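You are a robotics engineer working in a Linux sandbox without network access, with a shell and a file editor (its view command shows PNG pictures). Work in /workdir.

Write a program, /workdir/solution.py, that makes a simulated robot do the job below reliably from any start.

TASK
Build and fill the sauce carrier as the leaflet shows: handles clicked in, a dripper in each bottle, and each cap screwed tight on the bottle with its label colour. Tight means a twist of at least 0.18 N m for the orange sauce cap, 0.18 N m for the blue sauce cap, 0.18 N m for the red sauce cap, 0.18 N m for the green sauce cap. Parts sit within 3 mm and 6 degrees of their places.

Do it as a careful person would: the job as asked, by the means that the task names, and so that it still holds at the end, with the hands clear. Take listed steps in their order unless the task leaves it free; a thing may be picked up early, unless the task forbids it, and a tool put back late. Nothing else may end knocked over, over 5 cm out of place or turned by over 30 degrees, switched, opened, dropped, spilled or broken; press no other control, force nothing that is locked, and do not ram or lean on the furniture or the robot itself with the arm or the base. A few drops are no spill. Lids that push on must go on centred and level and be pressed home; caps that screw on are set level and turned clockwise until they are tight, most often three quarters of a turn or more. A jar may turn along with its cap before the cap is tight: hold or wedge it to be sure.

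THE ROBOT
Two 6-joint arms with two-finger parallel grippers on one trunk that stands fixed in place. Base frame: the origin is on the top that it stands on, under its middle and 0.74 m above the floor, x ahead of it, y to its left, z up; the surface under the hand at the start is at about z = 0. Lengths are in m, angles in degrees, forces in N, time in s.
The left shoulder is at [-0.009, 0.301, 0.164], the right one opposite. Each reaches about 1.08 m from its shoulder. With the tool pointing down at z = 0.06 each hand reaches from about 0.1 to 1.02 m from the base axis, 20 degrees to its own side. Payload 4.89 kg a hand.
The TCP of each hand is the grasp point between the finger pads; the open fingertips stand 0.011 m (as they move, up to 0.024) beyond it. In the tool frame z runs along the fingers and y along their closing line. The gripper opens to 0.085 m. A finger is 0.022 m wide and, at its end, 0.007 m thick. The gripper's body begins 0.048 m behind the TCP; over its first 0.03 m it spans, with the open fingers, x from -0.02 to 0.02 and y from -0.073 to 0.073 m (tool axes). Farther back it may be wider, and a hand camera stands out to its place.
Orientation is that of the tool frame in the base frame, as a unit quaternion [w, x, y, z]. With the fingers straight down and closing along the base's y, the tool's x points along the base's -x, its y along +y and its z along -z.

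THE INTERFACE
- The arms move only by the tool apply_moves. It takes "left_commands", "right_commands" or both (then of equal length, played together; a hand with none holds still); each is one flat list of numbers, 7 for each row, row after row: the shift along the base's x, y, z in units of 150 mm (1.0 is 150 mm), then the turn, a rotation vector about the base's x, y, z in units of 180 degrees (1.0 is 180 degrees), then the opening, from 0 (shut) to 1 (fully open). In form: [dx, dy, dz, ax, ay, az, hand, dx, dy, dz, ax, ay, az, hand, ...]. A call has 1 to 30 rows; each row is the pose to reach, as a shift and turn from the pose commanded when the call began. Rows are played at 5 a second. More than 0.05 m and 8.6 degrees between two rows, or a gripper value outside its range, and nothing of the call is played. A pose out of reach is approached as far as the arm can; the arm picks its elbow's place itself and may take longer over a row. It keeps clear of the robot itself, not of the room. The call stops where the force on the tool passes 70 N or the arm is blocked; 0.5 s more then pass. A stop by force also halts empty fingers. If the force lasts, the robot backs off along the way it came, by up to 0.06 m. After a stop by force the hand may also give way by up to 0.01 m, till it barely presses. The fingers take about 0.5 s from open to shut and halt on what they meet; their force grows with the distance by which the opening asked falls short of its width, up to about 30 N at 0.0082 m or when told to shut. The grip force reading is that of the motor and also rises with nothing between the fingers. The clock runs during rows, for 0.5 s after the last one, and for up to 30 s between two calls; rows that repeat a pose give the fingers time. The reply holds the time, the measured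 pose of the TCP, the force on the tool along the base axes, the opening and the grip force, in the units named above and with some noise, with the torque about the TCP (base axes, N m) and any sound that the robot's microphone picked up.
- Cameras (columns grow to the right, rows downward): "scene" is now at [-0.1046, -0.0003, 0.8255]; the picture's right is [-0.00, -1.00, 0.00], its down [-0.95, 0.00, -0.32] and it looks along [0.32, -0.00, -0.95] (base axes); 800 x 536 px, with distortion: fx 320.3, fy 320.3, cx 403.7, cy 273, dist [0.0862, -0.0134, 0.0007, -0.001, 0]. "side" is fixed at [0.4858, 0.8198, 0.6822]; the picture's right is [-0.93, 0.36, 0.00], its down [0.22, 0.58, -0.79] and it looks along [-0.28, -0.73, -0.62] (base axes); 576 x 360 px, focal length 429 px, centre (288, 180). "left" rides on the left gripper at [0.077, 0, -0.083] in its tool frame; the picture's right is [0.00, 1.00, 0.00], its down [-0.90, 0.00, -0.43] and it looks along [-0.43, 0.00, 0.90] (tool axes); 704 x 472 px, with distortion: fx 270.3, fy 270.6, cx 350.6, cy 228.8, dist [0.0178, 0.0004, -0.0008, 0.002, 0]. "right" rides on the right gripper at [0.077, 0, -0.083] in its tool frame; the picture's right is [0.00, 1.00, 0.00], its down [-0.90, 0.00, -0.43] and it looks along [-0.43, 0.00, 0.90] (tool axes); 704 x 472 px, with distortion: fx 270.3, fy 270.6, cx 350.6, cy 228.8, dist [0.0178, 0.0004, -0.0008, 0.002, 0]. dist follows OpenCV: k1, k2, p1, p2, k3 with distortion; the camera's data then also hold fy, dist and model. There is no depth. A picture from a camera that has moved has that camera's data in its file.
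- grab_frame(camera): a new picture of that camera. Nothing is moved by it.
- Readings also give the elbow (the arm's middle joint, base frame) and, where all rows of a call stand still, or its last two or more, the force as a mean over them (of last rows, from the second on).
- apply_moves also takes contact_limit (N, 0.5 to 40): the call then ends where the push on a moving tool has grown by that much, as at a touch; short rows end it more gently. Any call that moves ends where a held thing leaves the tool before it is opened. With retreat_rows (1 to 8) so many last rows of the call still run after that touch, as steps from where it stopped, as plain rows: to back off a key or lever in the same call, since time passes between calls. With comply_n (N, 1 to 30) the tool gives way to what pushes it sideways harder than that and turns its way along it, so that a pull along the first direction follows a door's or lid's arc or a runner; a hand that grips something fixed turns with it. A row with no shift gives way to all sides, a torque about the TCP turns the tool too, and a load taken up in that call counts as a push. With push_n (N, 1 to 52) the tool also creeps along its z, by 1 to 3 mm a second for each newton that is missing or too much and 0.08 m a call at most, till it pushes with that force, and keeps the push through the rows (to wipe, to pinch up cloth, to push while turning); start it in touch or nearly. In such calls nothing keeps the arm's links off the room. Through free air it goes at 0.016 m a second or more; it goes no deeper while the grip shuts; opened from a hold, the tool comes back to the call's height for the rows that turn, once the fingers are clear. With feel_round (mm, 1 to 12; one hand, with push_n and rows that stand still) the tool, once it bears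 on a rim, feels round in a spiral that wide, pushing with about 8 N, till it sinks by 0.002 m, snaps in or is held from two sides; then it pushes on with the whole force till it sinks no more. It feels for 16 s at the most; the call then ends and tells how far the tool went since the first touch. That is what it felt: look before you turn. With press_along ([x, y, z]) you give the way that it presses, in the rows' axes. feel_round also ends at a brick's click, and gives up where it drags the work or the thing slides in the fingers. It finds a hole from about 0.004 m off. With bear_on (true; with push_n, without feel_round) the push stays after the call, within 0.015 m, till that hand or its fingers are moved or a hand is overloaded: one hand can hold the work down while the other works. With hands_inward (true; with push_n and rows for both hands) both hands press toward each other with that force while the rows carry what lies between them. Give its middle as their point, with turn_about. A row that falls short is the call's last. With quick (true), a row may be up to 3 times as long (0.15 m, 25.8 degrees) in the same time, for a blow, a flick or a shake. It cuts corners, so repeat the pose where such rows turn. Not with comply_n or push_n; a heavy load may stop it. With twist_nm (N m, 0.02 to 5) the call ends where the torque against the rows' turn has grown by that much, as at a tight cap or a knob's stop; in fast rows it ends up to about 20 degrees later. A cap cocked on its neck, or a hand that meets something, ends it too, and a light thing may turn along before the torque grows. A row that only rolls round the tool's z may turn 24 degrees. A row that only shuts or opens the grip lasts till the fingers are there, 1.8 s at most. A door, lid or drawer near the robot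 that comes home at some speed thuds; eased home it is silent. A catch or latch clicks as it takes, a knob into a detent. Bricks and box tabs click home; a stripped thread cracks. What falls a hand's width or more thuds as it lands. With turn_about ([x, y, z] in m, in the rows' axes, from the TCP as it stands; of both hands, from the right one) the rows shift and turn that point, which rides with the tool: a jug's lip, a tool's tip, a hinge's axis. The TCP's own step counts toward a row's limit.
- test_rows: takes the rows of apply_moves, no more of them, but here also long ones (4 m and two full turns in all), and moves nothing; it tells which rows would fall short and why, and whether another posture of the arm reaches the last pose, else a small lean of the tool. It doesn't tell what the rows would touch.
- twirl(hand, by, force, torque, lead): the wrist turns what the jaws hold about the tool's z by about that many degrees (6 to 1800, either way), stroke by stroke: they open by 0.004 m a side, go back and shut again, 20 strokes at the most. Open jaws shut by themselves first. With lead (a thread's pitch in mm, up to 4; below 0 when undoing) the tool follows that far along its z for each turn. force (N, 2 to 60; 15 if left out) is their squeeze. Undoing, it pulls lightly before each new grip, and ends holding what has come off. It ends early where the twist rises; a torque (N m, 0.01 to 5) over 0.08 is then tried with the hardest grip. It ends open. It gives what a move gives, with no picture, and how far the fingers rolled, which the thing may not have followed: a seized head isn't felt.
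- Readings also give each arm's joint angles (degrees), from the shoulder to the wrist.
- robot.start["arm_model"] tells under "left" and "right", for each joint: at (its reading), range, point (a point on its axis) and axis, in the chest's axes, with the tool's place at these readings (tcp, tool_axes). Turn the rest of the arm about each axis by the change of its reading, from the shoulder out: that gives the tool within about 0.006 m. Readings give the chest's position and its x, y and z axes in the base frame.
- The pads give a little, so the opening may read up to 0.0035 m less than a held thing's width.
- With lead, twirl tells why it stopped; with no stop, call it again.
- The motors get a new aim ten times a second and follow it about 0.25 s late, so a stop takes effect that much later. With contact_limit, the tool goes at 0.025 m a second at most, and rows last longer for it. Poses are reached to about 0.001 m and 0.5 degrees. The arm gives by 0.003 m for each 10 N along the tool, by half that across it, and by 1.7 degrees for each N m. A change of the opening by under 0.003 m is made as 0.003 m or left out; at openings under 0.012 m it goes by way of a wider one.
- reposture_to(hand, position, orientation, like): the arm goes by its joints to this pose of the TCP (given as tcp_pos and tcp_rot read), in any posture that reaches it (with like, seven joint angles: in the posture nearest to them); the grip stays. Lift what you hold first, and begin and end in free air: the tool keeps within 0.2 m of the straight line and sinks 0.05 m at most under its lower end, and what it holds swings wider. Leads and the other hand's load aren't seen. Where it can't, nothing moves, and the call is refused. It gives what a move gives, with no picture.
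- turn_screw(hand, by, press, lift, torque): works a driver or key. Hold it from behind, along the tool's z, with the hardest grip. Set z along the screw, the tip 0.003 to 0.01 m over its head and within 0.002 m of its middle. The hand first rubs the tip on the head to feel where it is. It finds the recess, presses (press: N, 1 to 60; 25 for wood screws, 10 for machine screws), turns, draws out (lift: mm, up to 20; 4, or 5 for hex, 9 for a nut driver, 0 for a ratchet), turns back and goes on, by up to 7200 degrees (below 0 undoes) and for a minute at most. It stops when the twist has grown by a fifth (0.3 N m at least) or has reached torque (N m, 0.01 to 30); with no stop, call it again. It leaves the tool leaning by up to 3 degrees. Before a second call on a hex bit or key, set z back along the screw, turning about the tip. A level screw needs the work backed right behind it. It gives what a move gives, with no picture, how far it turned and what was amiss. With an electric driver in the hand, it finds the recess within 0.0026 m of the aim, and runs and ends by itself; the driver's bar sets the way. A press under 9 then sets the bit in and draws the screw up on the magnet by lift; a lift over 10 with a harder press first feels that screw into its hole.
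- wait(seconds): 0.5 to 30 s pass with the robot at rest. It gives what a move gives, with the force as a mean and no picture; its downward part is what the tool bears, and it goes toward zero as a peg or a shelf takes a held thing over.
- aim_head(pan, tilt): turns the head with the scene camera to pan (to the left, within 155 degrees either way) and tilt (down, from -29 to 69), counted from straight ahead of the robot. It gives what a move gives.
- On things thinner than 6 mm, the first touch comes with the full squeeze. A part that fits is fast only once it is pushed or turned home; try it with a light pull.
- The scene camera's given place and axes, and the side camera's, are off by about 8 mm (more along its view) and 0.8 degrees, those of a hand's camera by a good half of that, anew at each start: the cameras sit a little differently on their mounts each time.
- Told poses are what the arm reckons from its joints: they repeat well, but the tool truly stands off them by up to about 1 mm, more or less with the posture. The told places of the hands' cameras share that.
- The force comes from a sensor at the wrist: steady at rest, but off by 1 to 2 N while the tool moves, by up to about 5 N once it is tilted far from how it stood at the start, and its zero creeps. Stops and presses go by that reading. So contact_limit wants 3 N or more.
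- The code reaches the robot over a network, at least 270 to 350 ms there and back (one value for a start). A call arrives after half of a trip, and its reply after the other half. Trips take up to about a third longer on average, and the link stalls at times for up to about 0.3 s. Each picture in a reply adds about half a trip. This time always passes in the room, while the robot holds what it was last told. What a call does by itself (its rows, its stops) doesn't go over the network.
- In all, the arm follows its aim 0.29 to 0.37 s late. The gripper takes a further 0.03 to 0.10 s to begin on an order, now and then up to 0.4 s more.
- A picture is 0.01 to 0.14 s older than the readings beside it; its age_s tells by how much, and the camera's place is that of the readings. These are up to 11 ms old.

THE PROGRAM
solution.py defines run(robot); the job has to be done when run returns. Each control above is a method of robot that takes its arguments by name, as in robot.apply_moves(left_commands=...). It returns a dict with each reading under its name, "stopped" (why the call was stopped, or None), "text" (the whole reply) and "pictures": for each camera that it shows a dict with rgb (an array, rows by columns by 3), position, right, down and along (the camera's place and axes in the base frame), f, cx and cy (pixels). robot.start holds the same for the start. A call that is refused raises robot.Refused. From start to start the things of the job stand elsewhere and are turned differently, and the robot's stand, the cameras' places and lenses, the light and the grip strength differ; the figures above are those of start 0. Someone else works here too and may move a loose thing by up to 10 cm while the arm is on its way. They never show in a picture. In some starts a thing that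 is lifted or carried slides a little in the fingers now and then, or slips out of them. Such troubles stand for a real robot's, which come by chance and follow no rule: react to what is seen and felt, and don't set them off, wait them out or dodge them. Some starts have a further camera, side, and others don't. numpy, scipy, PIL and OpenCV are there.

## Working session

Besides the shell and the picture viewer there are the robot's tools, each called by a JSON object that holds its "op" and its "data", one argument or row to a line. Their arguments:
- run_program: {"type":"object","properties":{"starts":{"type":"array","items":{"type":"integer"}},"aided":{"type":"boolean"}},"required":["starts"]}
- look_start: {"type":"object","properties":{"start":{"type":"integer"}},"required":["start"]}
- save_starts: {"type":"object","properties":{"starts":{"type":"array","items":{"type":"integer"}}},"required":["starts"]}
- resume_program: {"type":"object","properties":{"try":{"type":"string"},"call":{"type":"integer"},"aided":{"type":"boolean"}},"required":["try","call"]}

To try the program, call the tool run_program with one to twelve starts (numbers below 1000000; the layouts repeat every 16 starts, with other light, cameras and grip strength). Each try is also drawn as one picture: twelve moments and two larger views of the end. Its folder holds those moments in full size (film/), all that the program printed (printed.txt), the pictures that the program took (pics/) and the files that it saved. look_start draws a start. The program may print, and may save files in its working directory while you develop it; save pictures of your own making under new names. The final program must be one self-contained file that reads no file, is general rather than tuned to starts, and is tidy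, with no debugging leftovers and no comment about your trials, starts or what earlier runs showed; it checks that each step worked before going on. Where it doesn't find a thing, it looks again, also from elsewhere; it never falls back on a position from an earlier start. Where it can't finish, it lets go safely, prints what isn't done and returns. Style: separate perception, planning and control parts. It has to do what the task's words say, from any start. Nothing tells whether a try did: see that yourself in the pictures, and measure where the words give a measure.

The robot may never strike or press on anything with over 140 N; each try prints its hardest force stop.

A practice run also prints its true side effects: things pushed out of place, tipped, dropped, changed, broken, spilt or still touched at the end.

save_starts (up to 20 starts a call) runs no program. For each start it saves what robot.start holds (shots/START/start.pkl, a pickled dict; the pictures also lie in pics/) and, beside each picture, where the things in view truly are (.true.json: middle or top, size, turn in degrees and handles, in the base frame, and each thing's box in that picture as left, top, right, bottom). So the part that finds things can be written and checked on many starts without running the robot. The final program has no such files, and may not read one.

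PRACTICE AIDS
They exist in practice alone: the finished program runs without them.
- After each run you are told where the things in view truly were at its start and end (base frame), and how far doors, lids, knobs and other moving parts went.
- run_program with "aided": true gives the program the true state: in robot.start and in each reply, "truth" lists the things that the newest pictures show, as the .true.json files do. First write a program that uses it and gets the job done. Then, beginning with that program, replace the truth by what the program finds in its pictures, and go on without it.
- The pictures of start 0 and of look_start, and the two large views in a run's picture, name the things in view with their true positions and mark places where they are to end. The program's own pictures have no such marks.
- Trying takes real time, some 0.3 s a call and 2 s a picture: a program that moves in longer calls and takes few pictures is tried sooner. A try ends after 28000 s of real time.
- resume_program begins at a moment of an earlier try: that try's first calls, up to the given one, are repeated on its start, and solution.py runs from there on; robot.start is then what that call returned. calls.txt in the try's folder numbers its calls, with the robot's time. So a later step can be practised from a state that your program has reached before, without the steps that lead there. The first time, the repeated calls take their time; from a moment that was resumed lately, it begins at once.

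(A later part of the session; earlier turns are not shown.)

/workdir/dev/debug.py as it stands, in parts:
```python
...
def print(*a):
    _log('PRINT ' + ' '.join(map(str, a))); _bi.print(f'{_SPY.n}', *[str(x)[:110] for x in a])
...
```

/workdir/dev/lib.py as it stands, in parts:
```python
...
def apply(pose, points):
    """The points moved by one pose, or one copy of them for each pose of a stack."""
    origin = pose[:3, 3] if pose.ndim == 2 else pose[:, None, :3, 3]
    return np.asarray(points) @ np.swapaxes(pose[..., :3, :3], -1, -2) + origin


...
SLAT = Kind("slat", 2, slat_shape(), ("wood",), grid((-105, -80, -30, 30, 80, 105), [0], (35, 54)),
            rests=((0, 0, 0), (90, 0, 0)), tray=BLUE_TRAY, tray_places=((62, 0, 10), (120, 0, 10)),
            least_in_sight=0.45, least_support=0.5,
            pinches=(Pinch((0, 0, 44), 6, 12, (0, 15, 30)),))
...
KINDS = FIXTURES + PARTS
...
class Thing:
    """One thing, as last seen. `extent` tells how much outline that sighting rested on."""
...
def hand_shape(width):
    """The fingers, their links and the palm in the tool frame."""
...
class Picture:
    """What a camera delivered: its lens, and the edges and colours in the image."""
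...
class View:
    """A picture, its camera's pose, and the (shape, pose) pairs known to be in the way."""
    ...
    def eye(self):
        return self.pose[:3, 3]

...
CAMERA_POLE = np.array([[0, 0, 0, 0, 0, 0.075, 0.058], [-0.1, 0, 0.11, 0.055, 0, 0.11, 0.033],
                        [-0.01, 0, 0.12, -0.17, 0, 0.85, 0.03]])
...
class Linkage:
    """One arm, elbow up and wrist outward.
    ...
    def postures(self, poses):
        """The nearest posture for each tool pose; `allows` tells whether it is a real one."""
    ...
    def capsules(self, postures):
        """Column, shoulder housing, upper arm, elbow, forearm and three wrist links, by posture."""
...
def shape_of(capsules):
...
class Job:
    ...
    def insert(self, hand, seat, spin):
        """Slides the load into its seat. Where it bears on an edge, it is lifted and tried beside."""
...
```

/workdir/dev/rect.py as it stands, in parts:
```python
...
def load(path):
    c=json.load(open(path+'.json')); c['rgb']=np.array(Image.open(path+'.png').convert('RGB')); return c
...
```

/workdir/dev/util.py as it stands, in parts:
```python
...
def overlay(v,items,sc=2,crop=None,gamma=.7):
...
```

```bash
cd /workdir && cat > dev/lg.sh <<'E'
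#!/bin/bash
# lg.sh RUN_start N  [pattern]: compact log
sed -e "s/{\"\(left\|right\) joints allow a turn about the tool's z of\": \[[^]]*\]}//; s/\"\(left\|right\) joints allow a turn about the tool's z of\": \[[^]]*\]//" /workdir/runs/$1/log.txt | cut -c1-${W:-230}
E
chmod +x dev/lg.sh; dev/lg.sh 015_start14 | grep -n "pick_up" ; dev/lg.sh 015_start14 | sed -n '/pick_up/,$p' | grep -v route | head -70
```

```text
152:62 212 pick_up < slat [396.4 450.    4. ] y90.0 up1.00 loose> T(left w6 lean0 c0.53)
166:71 231   pick_up -> left cpu1.5
193:84 258 pick_up < slat [454.8 450.    4. ] y90.0 up1.00 loose> T(left w6 lean0 c0.53)
204:90 273   pick_up -> left cpu2.1
62 212 pick_up < slat [396.4 450.    4. ] y90.0 up1.00 loose> T(left w6 lean0 c0.53)
62 212 reach_for left < slat [396.4 450.    4. ] y90.0 up1.00 loose> [ 0.  -0.  56.3] 0.0200
63 217   mv l n10  p[397.4 449.6 130.4] w19.5 F[ 0.5  0.5 -0.2] T[-0.06  0.06  0.02] 
64 217   update cpu1.1 +< divider [390.2 453.9   4. ] y89.7 up1.00 loose>s0.66 true-est[-55.2  -3.9  -0. ] yaw-90.0 tilt0 -< divider [344.3 452.1   4. ] y97.2 up1.00 loose?>
64 217   closeup True < slat [396.3 450.1   4. ] y90.0 up1.00 loose> moved[ 0.01 -0.    0.01] sup0.81 true-est[ 0.7 -0.1  0.5] yaw-90.0 tilt0
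65 221   mv l n3  p[395.8 450.8 100.1] w19.5 F[-0.1  0.3 -0.3] T[-0.03 -0.05  0.02] 
66 224   mv l n9 {'contact_limit': 6} p[396.5 449.7  60.2] w19.5 F[ 0.4 -0.5  0.4] T[0.07 0.06 0.02] 
67 225   mv l n1  p[396.4 449.8  60.1] w19.5 F[-0.1  0.   1.1] T[ 0.   -0.02  0.02] 
68 226   mv l n1  p[396.1 450.8  60.2] w19.5 F[0.5 0.6 0.9] T[-0.09  0.06  0.02] 
69 227   mv l n1  p[396.3 449.8  60.8] w19.5 F[0.4 0.2 0.6] T[-0.03  0.05  0.01] 
70 229   mv l n2  p[396.2 449.8  60.6] w6.1 F[-0.2 -0.1  0.6] T[0.01 0.   0.02] 
71 231   mv l n5  p[395.9 449.5 121.2] w6.1 F[ 0.9  0.3 -1.1] T[-0.04  0.11  0.01] 
71 231   pick_up -> left cpu1.5
71 231 insert left slat(0, -30.65, 12) [-0.  0.  0.]
 [ 0.12 -0.    0.  ]
 [ 0.   -0.    0.0
 [-0.26  0.29  0.23   cpu0.1
72 233   mv l n2  p[396.5 449.7 160. ] w6.1 F[ 0.1  0.3 -0.5] T[-0.04  0.01  0.  ] 
73 236   mv l n10  p[306.4 215.4 151.3] w6.1 F[ 0.8  0.1 -1.1] T[0.  0.1 0. ] 
74 236   inhand slat [-0.18 -0.    0.08  0.   -0.25  0.  ] sup0.86 true-est[ 0.5 -0.6  0.1] yaw-156.0 tilt0
74 236   update cpu0.2 
74 236   closeup True < base [318.7 186.8   0. ] y-156.3 up1.00 loose> moved[-0.17 -0.26 -0.12] sup0.86 true-est[ 0.3 -0.8  0. ] yaw-156.0 tilt0
75 239   mv l n3  p[306.5 214.5 142.8] w6.1 F[ 0.2 -0.4 -0.6] T[0.06 0.03 0.03] 
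75 239 lower_load left [306.4 214.9  12. ] 0.0630
76 240   mv l n4 {'contact_limit': 5} p[305.7 214.9 131.2] w6.1 F[-0.2 -0.3 -0.8] T[ 0.05 -0.03  0.02] 
77 242   mv l n1  p[305.6 214.8 132.3] w6.1 F[ 0.1 -0.1 -0.6] T[0.02 0.   0.02] 
78 243   mv l n1  p[306.5 215.4 132.1] w6.1 F[ 0.2 -0.8 -0.3] T[0.12 0.01 0.02] 
79 244   mv l n1  p[305.9 214.4 131.8] w6.1 F[-0.1 -0.6 -0.6] T[ 0.08 -0.02  0.01] 
80 245   mv l n1  p[306.1 214.4 131.8] w6.1 F[-0.1 -0.6 -0.2] T[ 0.09 -0.03  0.  ] 
81 250   mv l n18 {'contact_limit': 6} p[306.8 214.5  98.7] w6.1 F[-0.3  0.2 -0.9] T[-0.02 -0.04  0.03] 
82 255   mv l n18 {'contact_limit': 6} p[306.  214.3  68.7] w6.1 F[ 0.5 -0.7  0.4] T[0.04 0.07 0.05] {'stopped': 'stopped in row 18 (left hand): the force on the tool changed by as much as was asked; the commanded pose now l', , '
82 255   lower_load -> -0.0002 cpu0.0
83 256   mv l n2  p[306.  214.2  68.7] w19.9 F[ 0.3 -0.4  0.3] T[0.07 0.02 0.02] 
84 258   mv l n6  p[305.9 214.3 138.6] w19.9 F[ 0.8  0.7 -0.1] T[-0.1   0.11 -0.01] 
84 258 find base slat
84 258 transfer < slat [454.8 450.    4. ] y90.0 up1.00 loose> [331.  158.8  12. ] 0.0820
84 258   transfer -> T(left w6 lean0 c0.53) cpu0.3
84 258 pick_up < slat [454.8 450.    4. ] y90.0 up1.00 loose> T(left w6 lean0 c0.53)
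84 258 reach_for left < slat [454.8 450.    4. ] y90.0 up1.00 loose> [ 0.  -0.  56.3] 0.0200
85 262   mv l n10  p[454.8 450.3 130.3] w19.9 F[ 0.8  0.3 -0.9] T[-0.05  0.1   0.01] 
86 262   update cpu1.6 +< divider [460.6 410.4   4. ] y90.5 up1.00 loose>s0.57 true-est[-125.6   39.6    0. ] yaw-90.0 tilt0 -< divider [390.2 453.9   4. ] y89.7 up1.00 loose?>
86 262   closeup True < slat [454.5 450.4   4. ] y89.9 up1.00 loose> moved[-0.04  0.   -0.02] sup0.77 true-est[ 0.5 -0.4  0.5] yaw-90.0 tilt0
87 266   mv l n3  p[454.8 449.8 100.5] w19.9 F[-0.3 -0.1  0.6] T[ 0.02 -0.04  0.02] 
88 269   mv l n10 {'contact_limit': 6} p[454.3 450.6  60.6] w19.9 F[ 0.8  0.5 -0.1] T[-0.06  0.11  0.02] 
89 271   mv l n2  p[454.3 450.6  60.7] w6.1 F[ 0.3 -0.3  0.2] T[0.   0.03 0.  ] 
90 273   mv l n5  p[454.1 450.4 119.9] w6.1 F[-0.4  0.3 -0.6] T[-0.04 -0.06 -0.01] 
90 273   pick_up -> left cpu2.1
90 273 insert left slat(0, 30.65, 12) [-0.  0.  0.]
 [ 0.12 -0.    0.  ]
 [ 0.   -0.    0.0
 [-0.4   0.35  0.23   cpu0.2
91 274   mv l n2  p[454.4 450.5 159.9] w6.1 F[ 0.   0.8 -1.4] T[-0.11  0.   -0.01] 
92 278   mv l n10  p[330.7 159.9 151. ] w6.1 F[ 0.1  0.3 -0.3] T[-0.03  0.02  0.  ] 
93 278   inhand slat [-5.19 -0.    1.13  0.   -4.09  0.  ] sup0.81 true-est[3.2 0.6 1.3] yaw-156.0 tilt1
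93 278   update cpu0.2 
93 278   closeup True < base [318.7 186.8   0. ] y-156.3 up1.00 loose> moved[-0.06 -0.    0.03] sup0.79 true-est[ 0.3 -0.8  0. ] yaw-156.0 tilt0
94 280   mv l n3  p[332.8 158.8 143.6] w6.1 F[-0.2  0.1 -0.4] T[-0.01 -0.02  0.  ] 
94 280 lower_load left [331.  158.8  12. ] 0.0630
95 282   mv l n4 {'contact_limit': 5} p[332.2 159.4 132.8] w6.1 F[ 0.2 -0.6  0.5] T[0.08 0.03 0.04] 
96 287   mv l n18 {'contact_limit': 6} p[332.  159.1 100.5] w6.1 F[-1.3 -0.5  2. ] T[ 0.06 -0.19  0.02] 
97 289   mv l n18 {'contact_limit': 6} p[332.2 159.   97.7] w6.1 F[ 0.  -1.4  0.9] T[ 0.15 -0.12  0.05] {'stopped': 'stopped in row 4 (left hand): the force on the tool changed by as much as was asked; the commanded pose now li', 
97 289   lower_load -> 0.0278 cpu0.0
98 290   mv l n2  p[332.  159.  100.6] w6.1 F[-0.4  0.  -1. ] T[ 0.   -0.07  0.01] 
98 290 lower_load left [331.6 159.3  12. ] 0.0308
99 291   mv l n2 {'contact_limit': 5} p[332.6 160.1 100.7] w6.1 F[ 0.  -1.3  0. ] T[ 0.02 -0.03  0.11] 
100 293   mv l n1  p[332.6 160.1 100.6] w6.1 F[-0.2 -1.4  0.2] T[ 0.04 -0.07  0.11] 
101 294   mv l n1  p[333.5 159.7 100.9] w6.1 F[ 0.2 -0.2 -0.3] T[0.   0.01 0.04] 
102 295   mv l n1  p[332.5 159.6 100.7] w6.1 F[0.6 0.  0.8] T[0.   0.08 0.01] 
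103 296   mv l n1  p[333.  159.9 100.5] w6.1 F[ 0.2 -0.1 -0.3] T[0.01 0.03 0.  ] 
104 298   mv l n19 {'contact_limit': 6} p[333.2 159.6  98.1] w6.1 F[-0.1  0.1  0.6] T[-0.03  0.06  0.  ] {'stopped': 'stopped in row 5 (left hand): the force on the tool changed by as much as was asked; the commanded pose now li',
```

View /workdir/runs/015_start14/film.png

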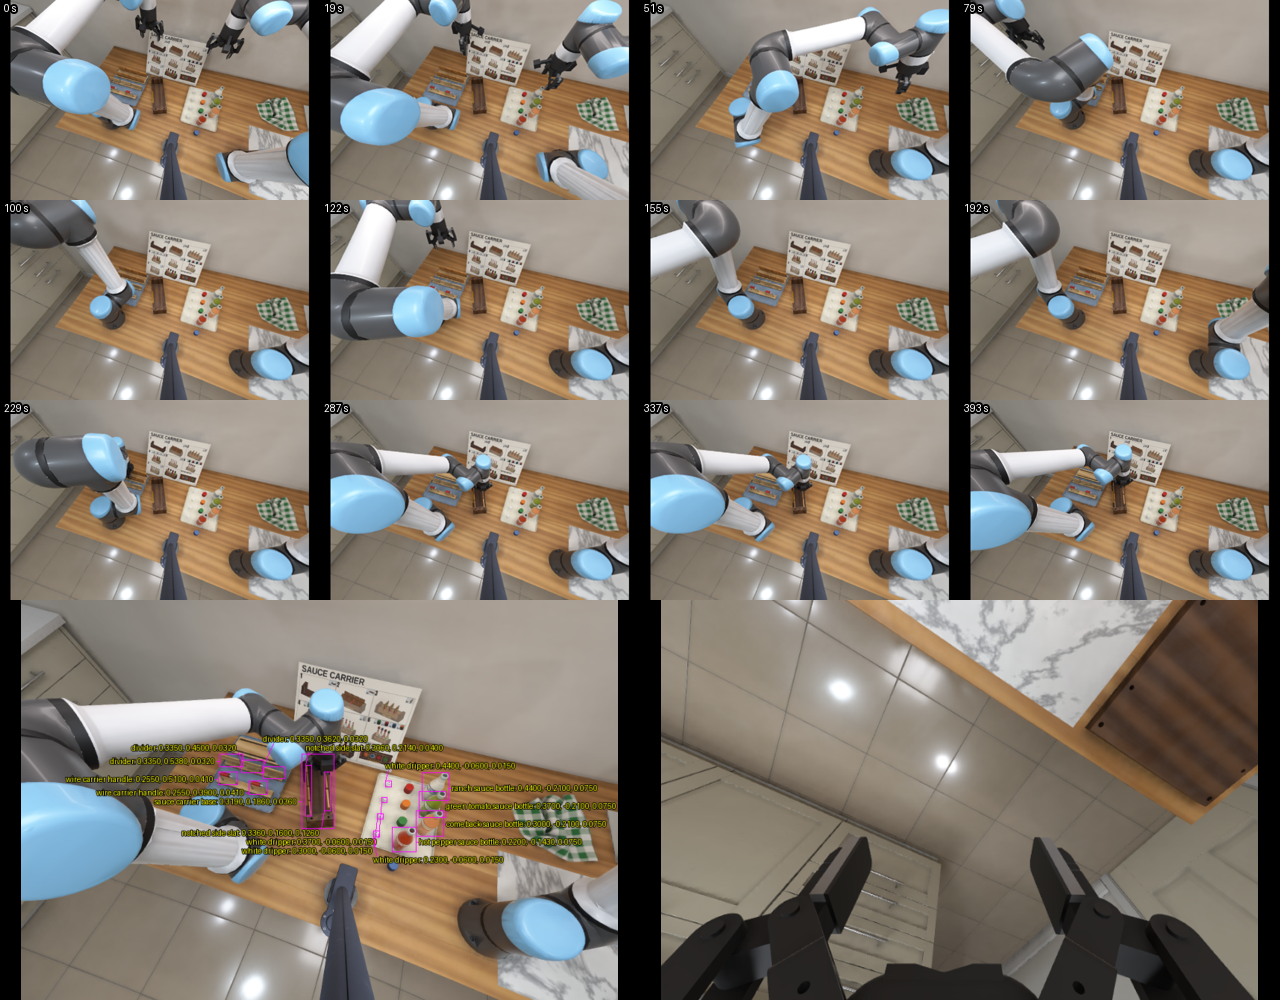

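```bash
cd /workdir && ls runs/015_start14/pics | tail -12; cat >> dev/util.py <<'E'

def looks(run):
    out=[]; f=open(f'/workdir/runs/{run}/looks.pkl','rb')
    while True:
        try: out.append(pickle.load(f))
        except EOFError: break
    files=sorted(glob.glob(f'/workdir/runs/{run}/pics/*.json'))
    metas=[(x,json.load(open(x))) for x in files]
    for l in out:
        c=[x for x,m in metas if l['side'] in x.split('/')[-1] and np.allclose(m['position'],l['frame']['position'],atol=1e-6) and np.allclose(m['along'],l['frame']['along'],atol=1e-6)]
        l['file']=c[0][:-4]+'png' if c else None
    return out
KN={k.name:k for k in KINDS}
def things_of(l): return [Thing(**{**t,'kind':KN[t['kind']]}) for t in l['things'] if t['kind'] in KN]
def view_of(l):
    fr=dict(l['frame']); fr['rgb']=np.array(Image.open(l['file']).convert('RGB')); h=l['hands'][l['side']]
    screens=[(shape_of(CAMERA_POLE),np.eye(4))]
    for side,a in l['hands'].items():
        L=Linkage(a['shoulder']); c=L.capsules(L.postures(a['pose'][None]))[0]
        screens+=[(shape_of(c[:3] if side==l['side'] else c),np.eye(4)),(hand_shape(a['width']),a['pose'])]
    return View(Picture(fr),h['pose']@h['mount'],tuple(screens))
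def save(name,*ims,cols=None):
    h=max(i.shape[0] for i in ims); w=max(i.shape[1] for i in ims); cols=cols or len(ims); rows=(len(ims)+cols-1)//cols
    W=np.zeros((h*rows,w*cols,3),np.uint8)
    for k,i in enumerate(ims): W[k//cols*h:k//cols*h+i.shape[0],k%cols*w:k%cols*w+i.shape[1]]=i
    Image.fromarray(W).save(f'/workdir/pics/{name}.png')
E
cat > /tmp/a.py <<'E'
import sys; sys.path.insert(0,'/workdir/dev')
from util import *
L=looks('015_start14'); ims=[]
for l in L:
    if l['n'] in (74,93):
        v=view_of(l); h=l['hands']['left']; print([ (t['centre'],t['yaw'],t.get('tilt')) for t in l['truth'] if 'slat' in t['name']], apply(h['pose']@h['load_pose'],SLAT.shape.middle))
        ims.append(overlay(v,[(SLAT.shape,h['pose']@h['load_pose'])],2,(200,0,520,472)))
save('a',*ims)
E
python /tmp/a.py
```

```text
082_left.json
082_left.png
085_left.json
085_left.png
088_left.json
088_left.png
099_left.json
099_left.png
113_left.json
113_left.png
121_left.json
121_left.png
[([0.455, 0.45, 0.032], -90.0, 0), ([0.307, 0.215, 0.122], -156.0, 0)] [0.31 0.22 0.12]
[([0.331, 0.159, 0.122], -156.0, 1), ([0.306, 0.214, 0.04], -156.0, 0)] [0.33 0.16 0.12]
```

View /workdir/pics/a.png

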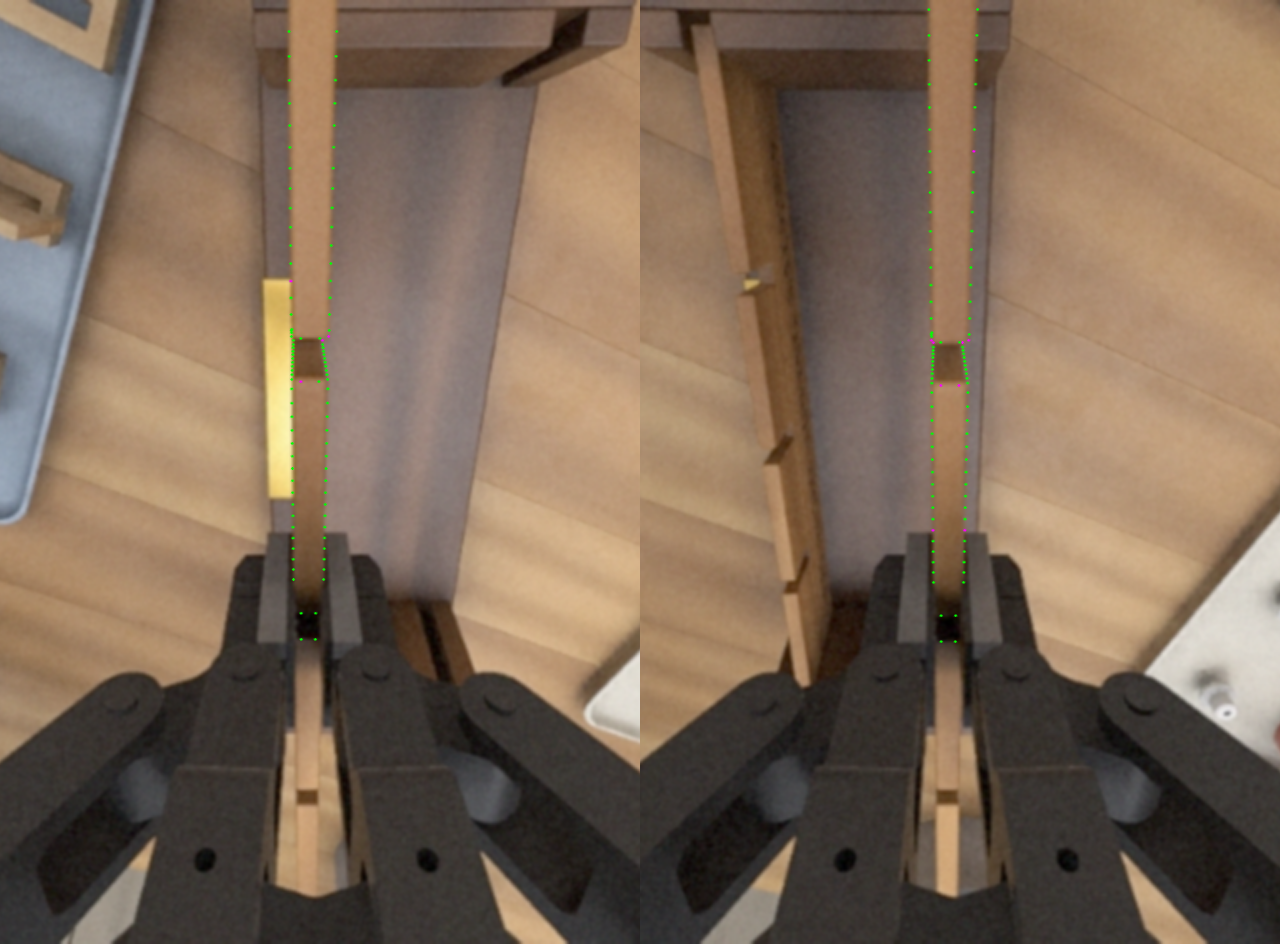

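```bash
cd /workdir && dev/lg.sh 015_start14 | sed -n '1,/pick_up/p' | grep -E "update|go_to_see \[" | W=900 cut -c1-200 | head -60; W=1200 dev/lg.sh 015_start14 | grep update | head -2; cat > /tmp/a.py <<'E'
import sys; sys.path.insert(0,'/workdir/dev')
from util import *
L=looks('015_start14'); ims=[]
print([l['n'] for l in L])
for l in L:
    if l['n'] in (6,15,64,86):
        v=view_of(l); ims.append(overlay(v,[],1))
save('a',*ims,cols=2)
E
python /tmp/a.py
```

```text
6 7   update cpu3.8 +< blue tray [335.3 451.6   0. ] y-0.2 up1.00 loose>s0.74 +< base [319.3 187.5   0. ] y-156.3 up1.00 loose>s0.80 true-est[-0.3 -1.5  0. ] yaw-156.0 tilt0 +< handle [255.  391.6   4
12 19   update cpu4.8 +< white tray [ 337.3 -135.7    0. ] y180.0 up1.00 loose>s0.78 +<blue bottle [ 440.7 -210.3    4. ] y0.0 up1.00 loose>s0.77 true-est[-0.7  0.3 -0. ] yaw-90.0 tilt0 +<green bottle
12 19 go_to_see [0.29 0.4  0.02] []
15 36   update cpu0.9 +< handle [255.1 511.1   4. ] y-179.5 up1.00 loose>s0.75 true-est[-0.1 -1.1  0.1] yaw0.0 tilt0 +< divider [327.  370.3   4. ] y90.3 up1.00 loose>s0.58 true-est[ 8.  -8.3  0. ] ya
15 36 go_to_see [ 0.33 -0.12  0.02] [[0.33 0.33 0.42]]
18 46   update cpu1.3 +< dripper [370.5 -59.5   4. ] y0.0 up1.00 loose>s0.67 true-est[-0.5 -0.5  0. ] yaw-90.0 tilt0 +< dripper [300.3 -59.2   4. ] y0.0 up1.00 loose>s0.62 true-est[-0.3 -0.8  0. ] yaw
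18 46 go_to_see [ 0.37 -0.4   0.02] [[0.33 0.33 0.42],[0.33 0.08 0.38]]
20 51   update cpu0.6 
20 51 go_to_see [0.37 0.72 0.02] [[0.33 0.33 0.42],[0.33 0.08 0.38],[ 0.37 -0.2   0.38]]
23 62   update cpu0.9 
23 62 go_to_see [0.41 0.08 0.02] [[0.33 0.33 0.42],[0.33 0.08 0.38],[ 0.37 -0.2   0.38],[0.3  0.68 0.42]]
26 72   update cpu0.9 
26 72 go_to_see [ 0.37 -0.6   0.02] [[0.33 0.33 0.42],[0.33 0.08 0.38],[ 0.37 -0.2   0.38],[0.3  0.68 0.42]]
30 89   update cpu0.9 
30 89 go_to_see [0.37 0.92 0.02] [[0.33 0.33 0.42],[0.33 0.08 0.38],[ 0.37 -0.2   0.38],[0.3  0.68 0.42]]
33 100   update cpu1.1 
33 100 go_to_see [ 0.21 -0.36  0.02] [[0.33 0.33 0.42],[0.33 0.08 0.38],[ 0.37 -0.2   0.38],[0.3  0.68 0.42]]
36 114   update cpu0.9 
36 114 go_to_see [0.21 0.72 0.02] [[0.33 0.33 0.42],[0.33 0.08 0.38],[ 0.37 -0.2   0.38],[0.3  0.68 0.42]]
39 126   update cpu1.0 
39 126 go_to_see [ 0.49 -0.36  0.02] [[0.33 0.33 0.42],[0.33 0.08 0.38],[ 0.37 -0.2   0.38],[0.3  0.68 0.42]]
43 143   update cpu0.8 
43 143 go_to_see [0.49 0.8  0.02] [[0.33 0.33 0.42],[0.33 0.08 0.38],[ 0.37 -0.2   0.38],[0.3  0.68 0.42]]
47 160   update cpu1.1 
47 160 go_to_see [0.41 1.08 0.02] [[0.33 0.33 0.42],[0.33 0.08 0.38],[ 0.37 -0.2   0.38],[0.3  0.68 0.42]]
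49 165   update cpu1.1 
49 165 go_to_see [ 0.21 -0.52  0.02] [[0.33 0.33 0.42],[0.33 0.08 0.38],[ 0.37 -0.2   0.38],[0.3  0.68 0.42]]
53 181   update cpu0.9 
53 181 go_to_see [ 0.49 -0.52  0.02] [[0.33 0.33 0.42],[0.33 0.08 0.38],[ 0.37 -0.2   0.38],[0.3  0.68 0.42]]
55 186   update cpu0.8 
55 186 go_to_see [0.49 0.64 0.02] [[0.33 0.33 0.42],[0.33 0.08 0.38],[ 0.37 -0.2   0.38],[0.3  0.68 0.42]]
59 202   update cpu0.9 
59 202 go_to_see [0.49 0.24 0.02] [[0.33 0.33 0.42],[0.33 0.08 0.38],[ 0.37 -0.2   0.38],[0.3  0.68 0.42]]
62 212   update cpu0.9 +< leaflet [501.4 146.9   0. ] y-0.0 up1.00 loose>s0.95
6 7   update cpu3.8 +< blue tray [335.3 451.6   0. ] y-0.2 up1.00 loose>s0.74 +< base [319.3 187.5   0. ] y-156.3 up1.00 loose>s0.80 true-est[-0.3 -1.5  0. ] yaw-156.0 tilt0 +< handle [255.  391.6   4. ] y179.7 up1.00 loose>s0.67 true-est[-0.  -1.6  0.1] yaw0.0 tilt0 +< slat [402.5 447.5   4. ] y90.2 up1.00 loose>s0.67 true-est[-5.5  2.5  0.5] yaw-90.0 tilt0 +< slat [455.7 451.3   4. ] y89.7 up1.00 loose>s0.70 true-est[-0.7 -1.3  0.5] yaw-90.0 tilt0 +< divider [335.2 362.9   4. ] y90.0 up1.00 loose>s0.71 true-est[-0.2 -0.9  0. ] yaw-90.0 tilt0 +< divider [341.3 451.4   4. ] y101.6 up1.00 loose>s0.47 true-est[-6.3 -1.4  0. ] yaw-90.0 tilt0
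12 19   update cpu4.8 +< white tray [ 337.3 -135.7    0. ] y180.0 up1.00 loose>s0.78 +<blue bottle [ 440.7 -210.3    4. ] y0.0 up1.00 loose>s0.77 true-est[-0.7  0.3 -0. ] yaw-90.0 tilt0 +<green bottle [ 370.4 -209.8    4. ] y0.0 up1.00 loose>s0.75 true-est[-0.4 -0.2 -0. ] yaw-90.0 tilt0 +<orange bottle [ 300.5 -209.9    4. ] y0.0 up1.00 loose>s0.73 true-est[-0.5 -0.1 -0. ] yaw-90.0 tilt0 +<red bottle [ 220.7 -142.7    4. ] y0.0 up1.00 loose>s0.70 true-est[-0.7 -0.3 -0. ] yaw-131.0 tilt0 +<blue cap [ 141.  -135.4    0. ] y0.0 up1.00 loose>s0.93 +<orange cap [ 370.6 -135.     4. ] y0.0 up1.00 loose>s0.88 +<red cap [ 440.4 -135.1    4. ] y0.0 up1.00 loose>s0.88 +<green cap [ 300.5 -135.3    4. ] y0.0 up1.00 loose>s0.85 +< dripper [440.5 -60.5   4. ] y0.0 up1.00 loose>s0.56 true-est[-0.5  0.5  0. ] yaw-90.0 tilt0
[6, 12, 15, 18, 20, 23, 26, 30, 33, 36, 39, 43, 47, 49, 53, 55, 59, 62, 64, 74, 86, 93]
```

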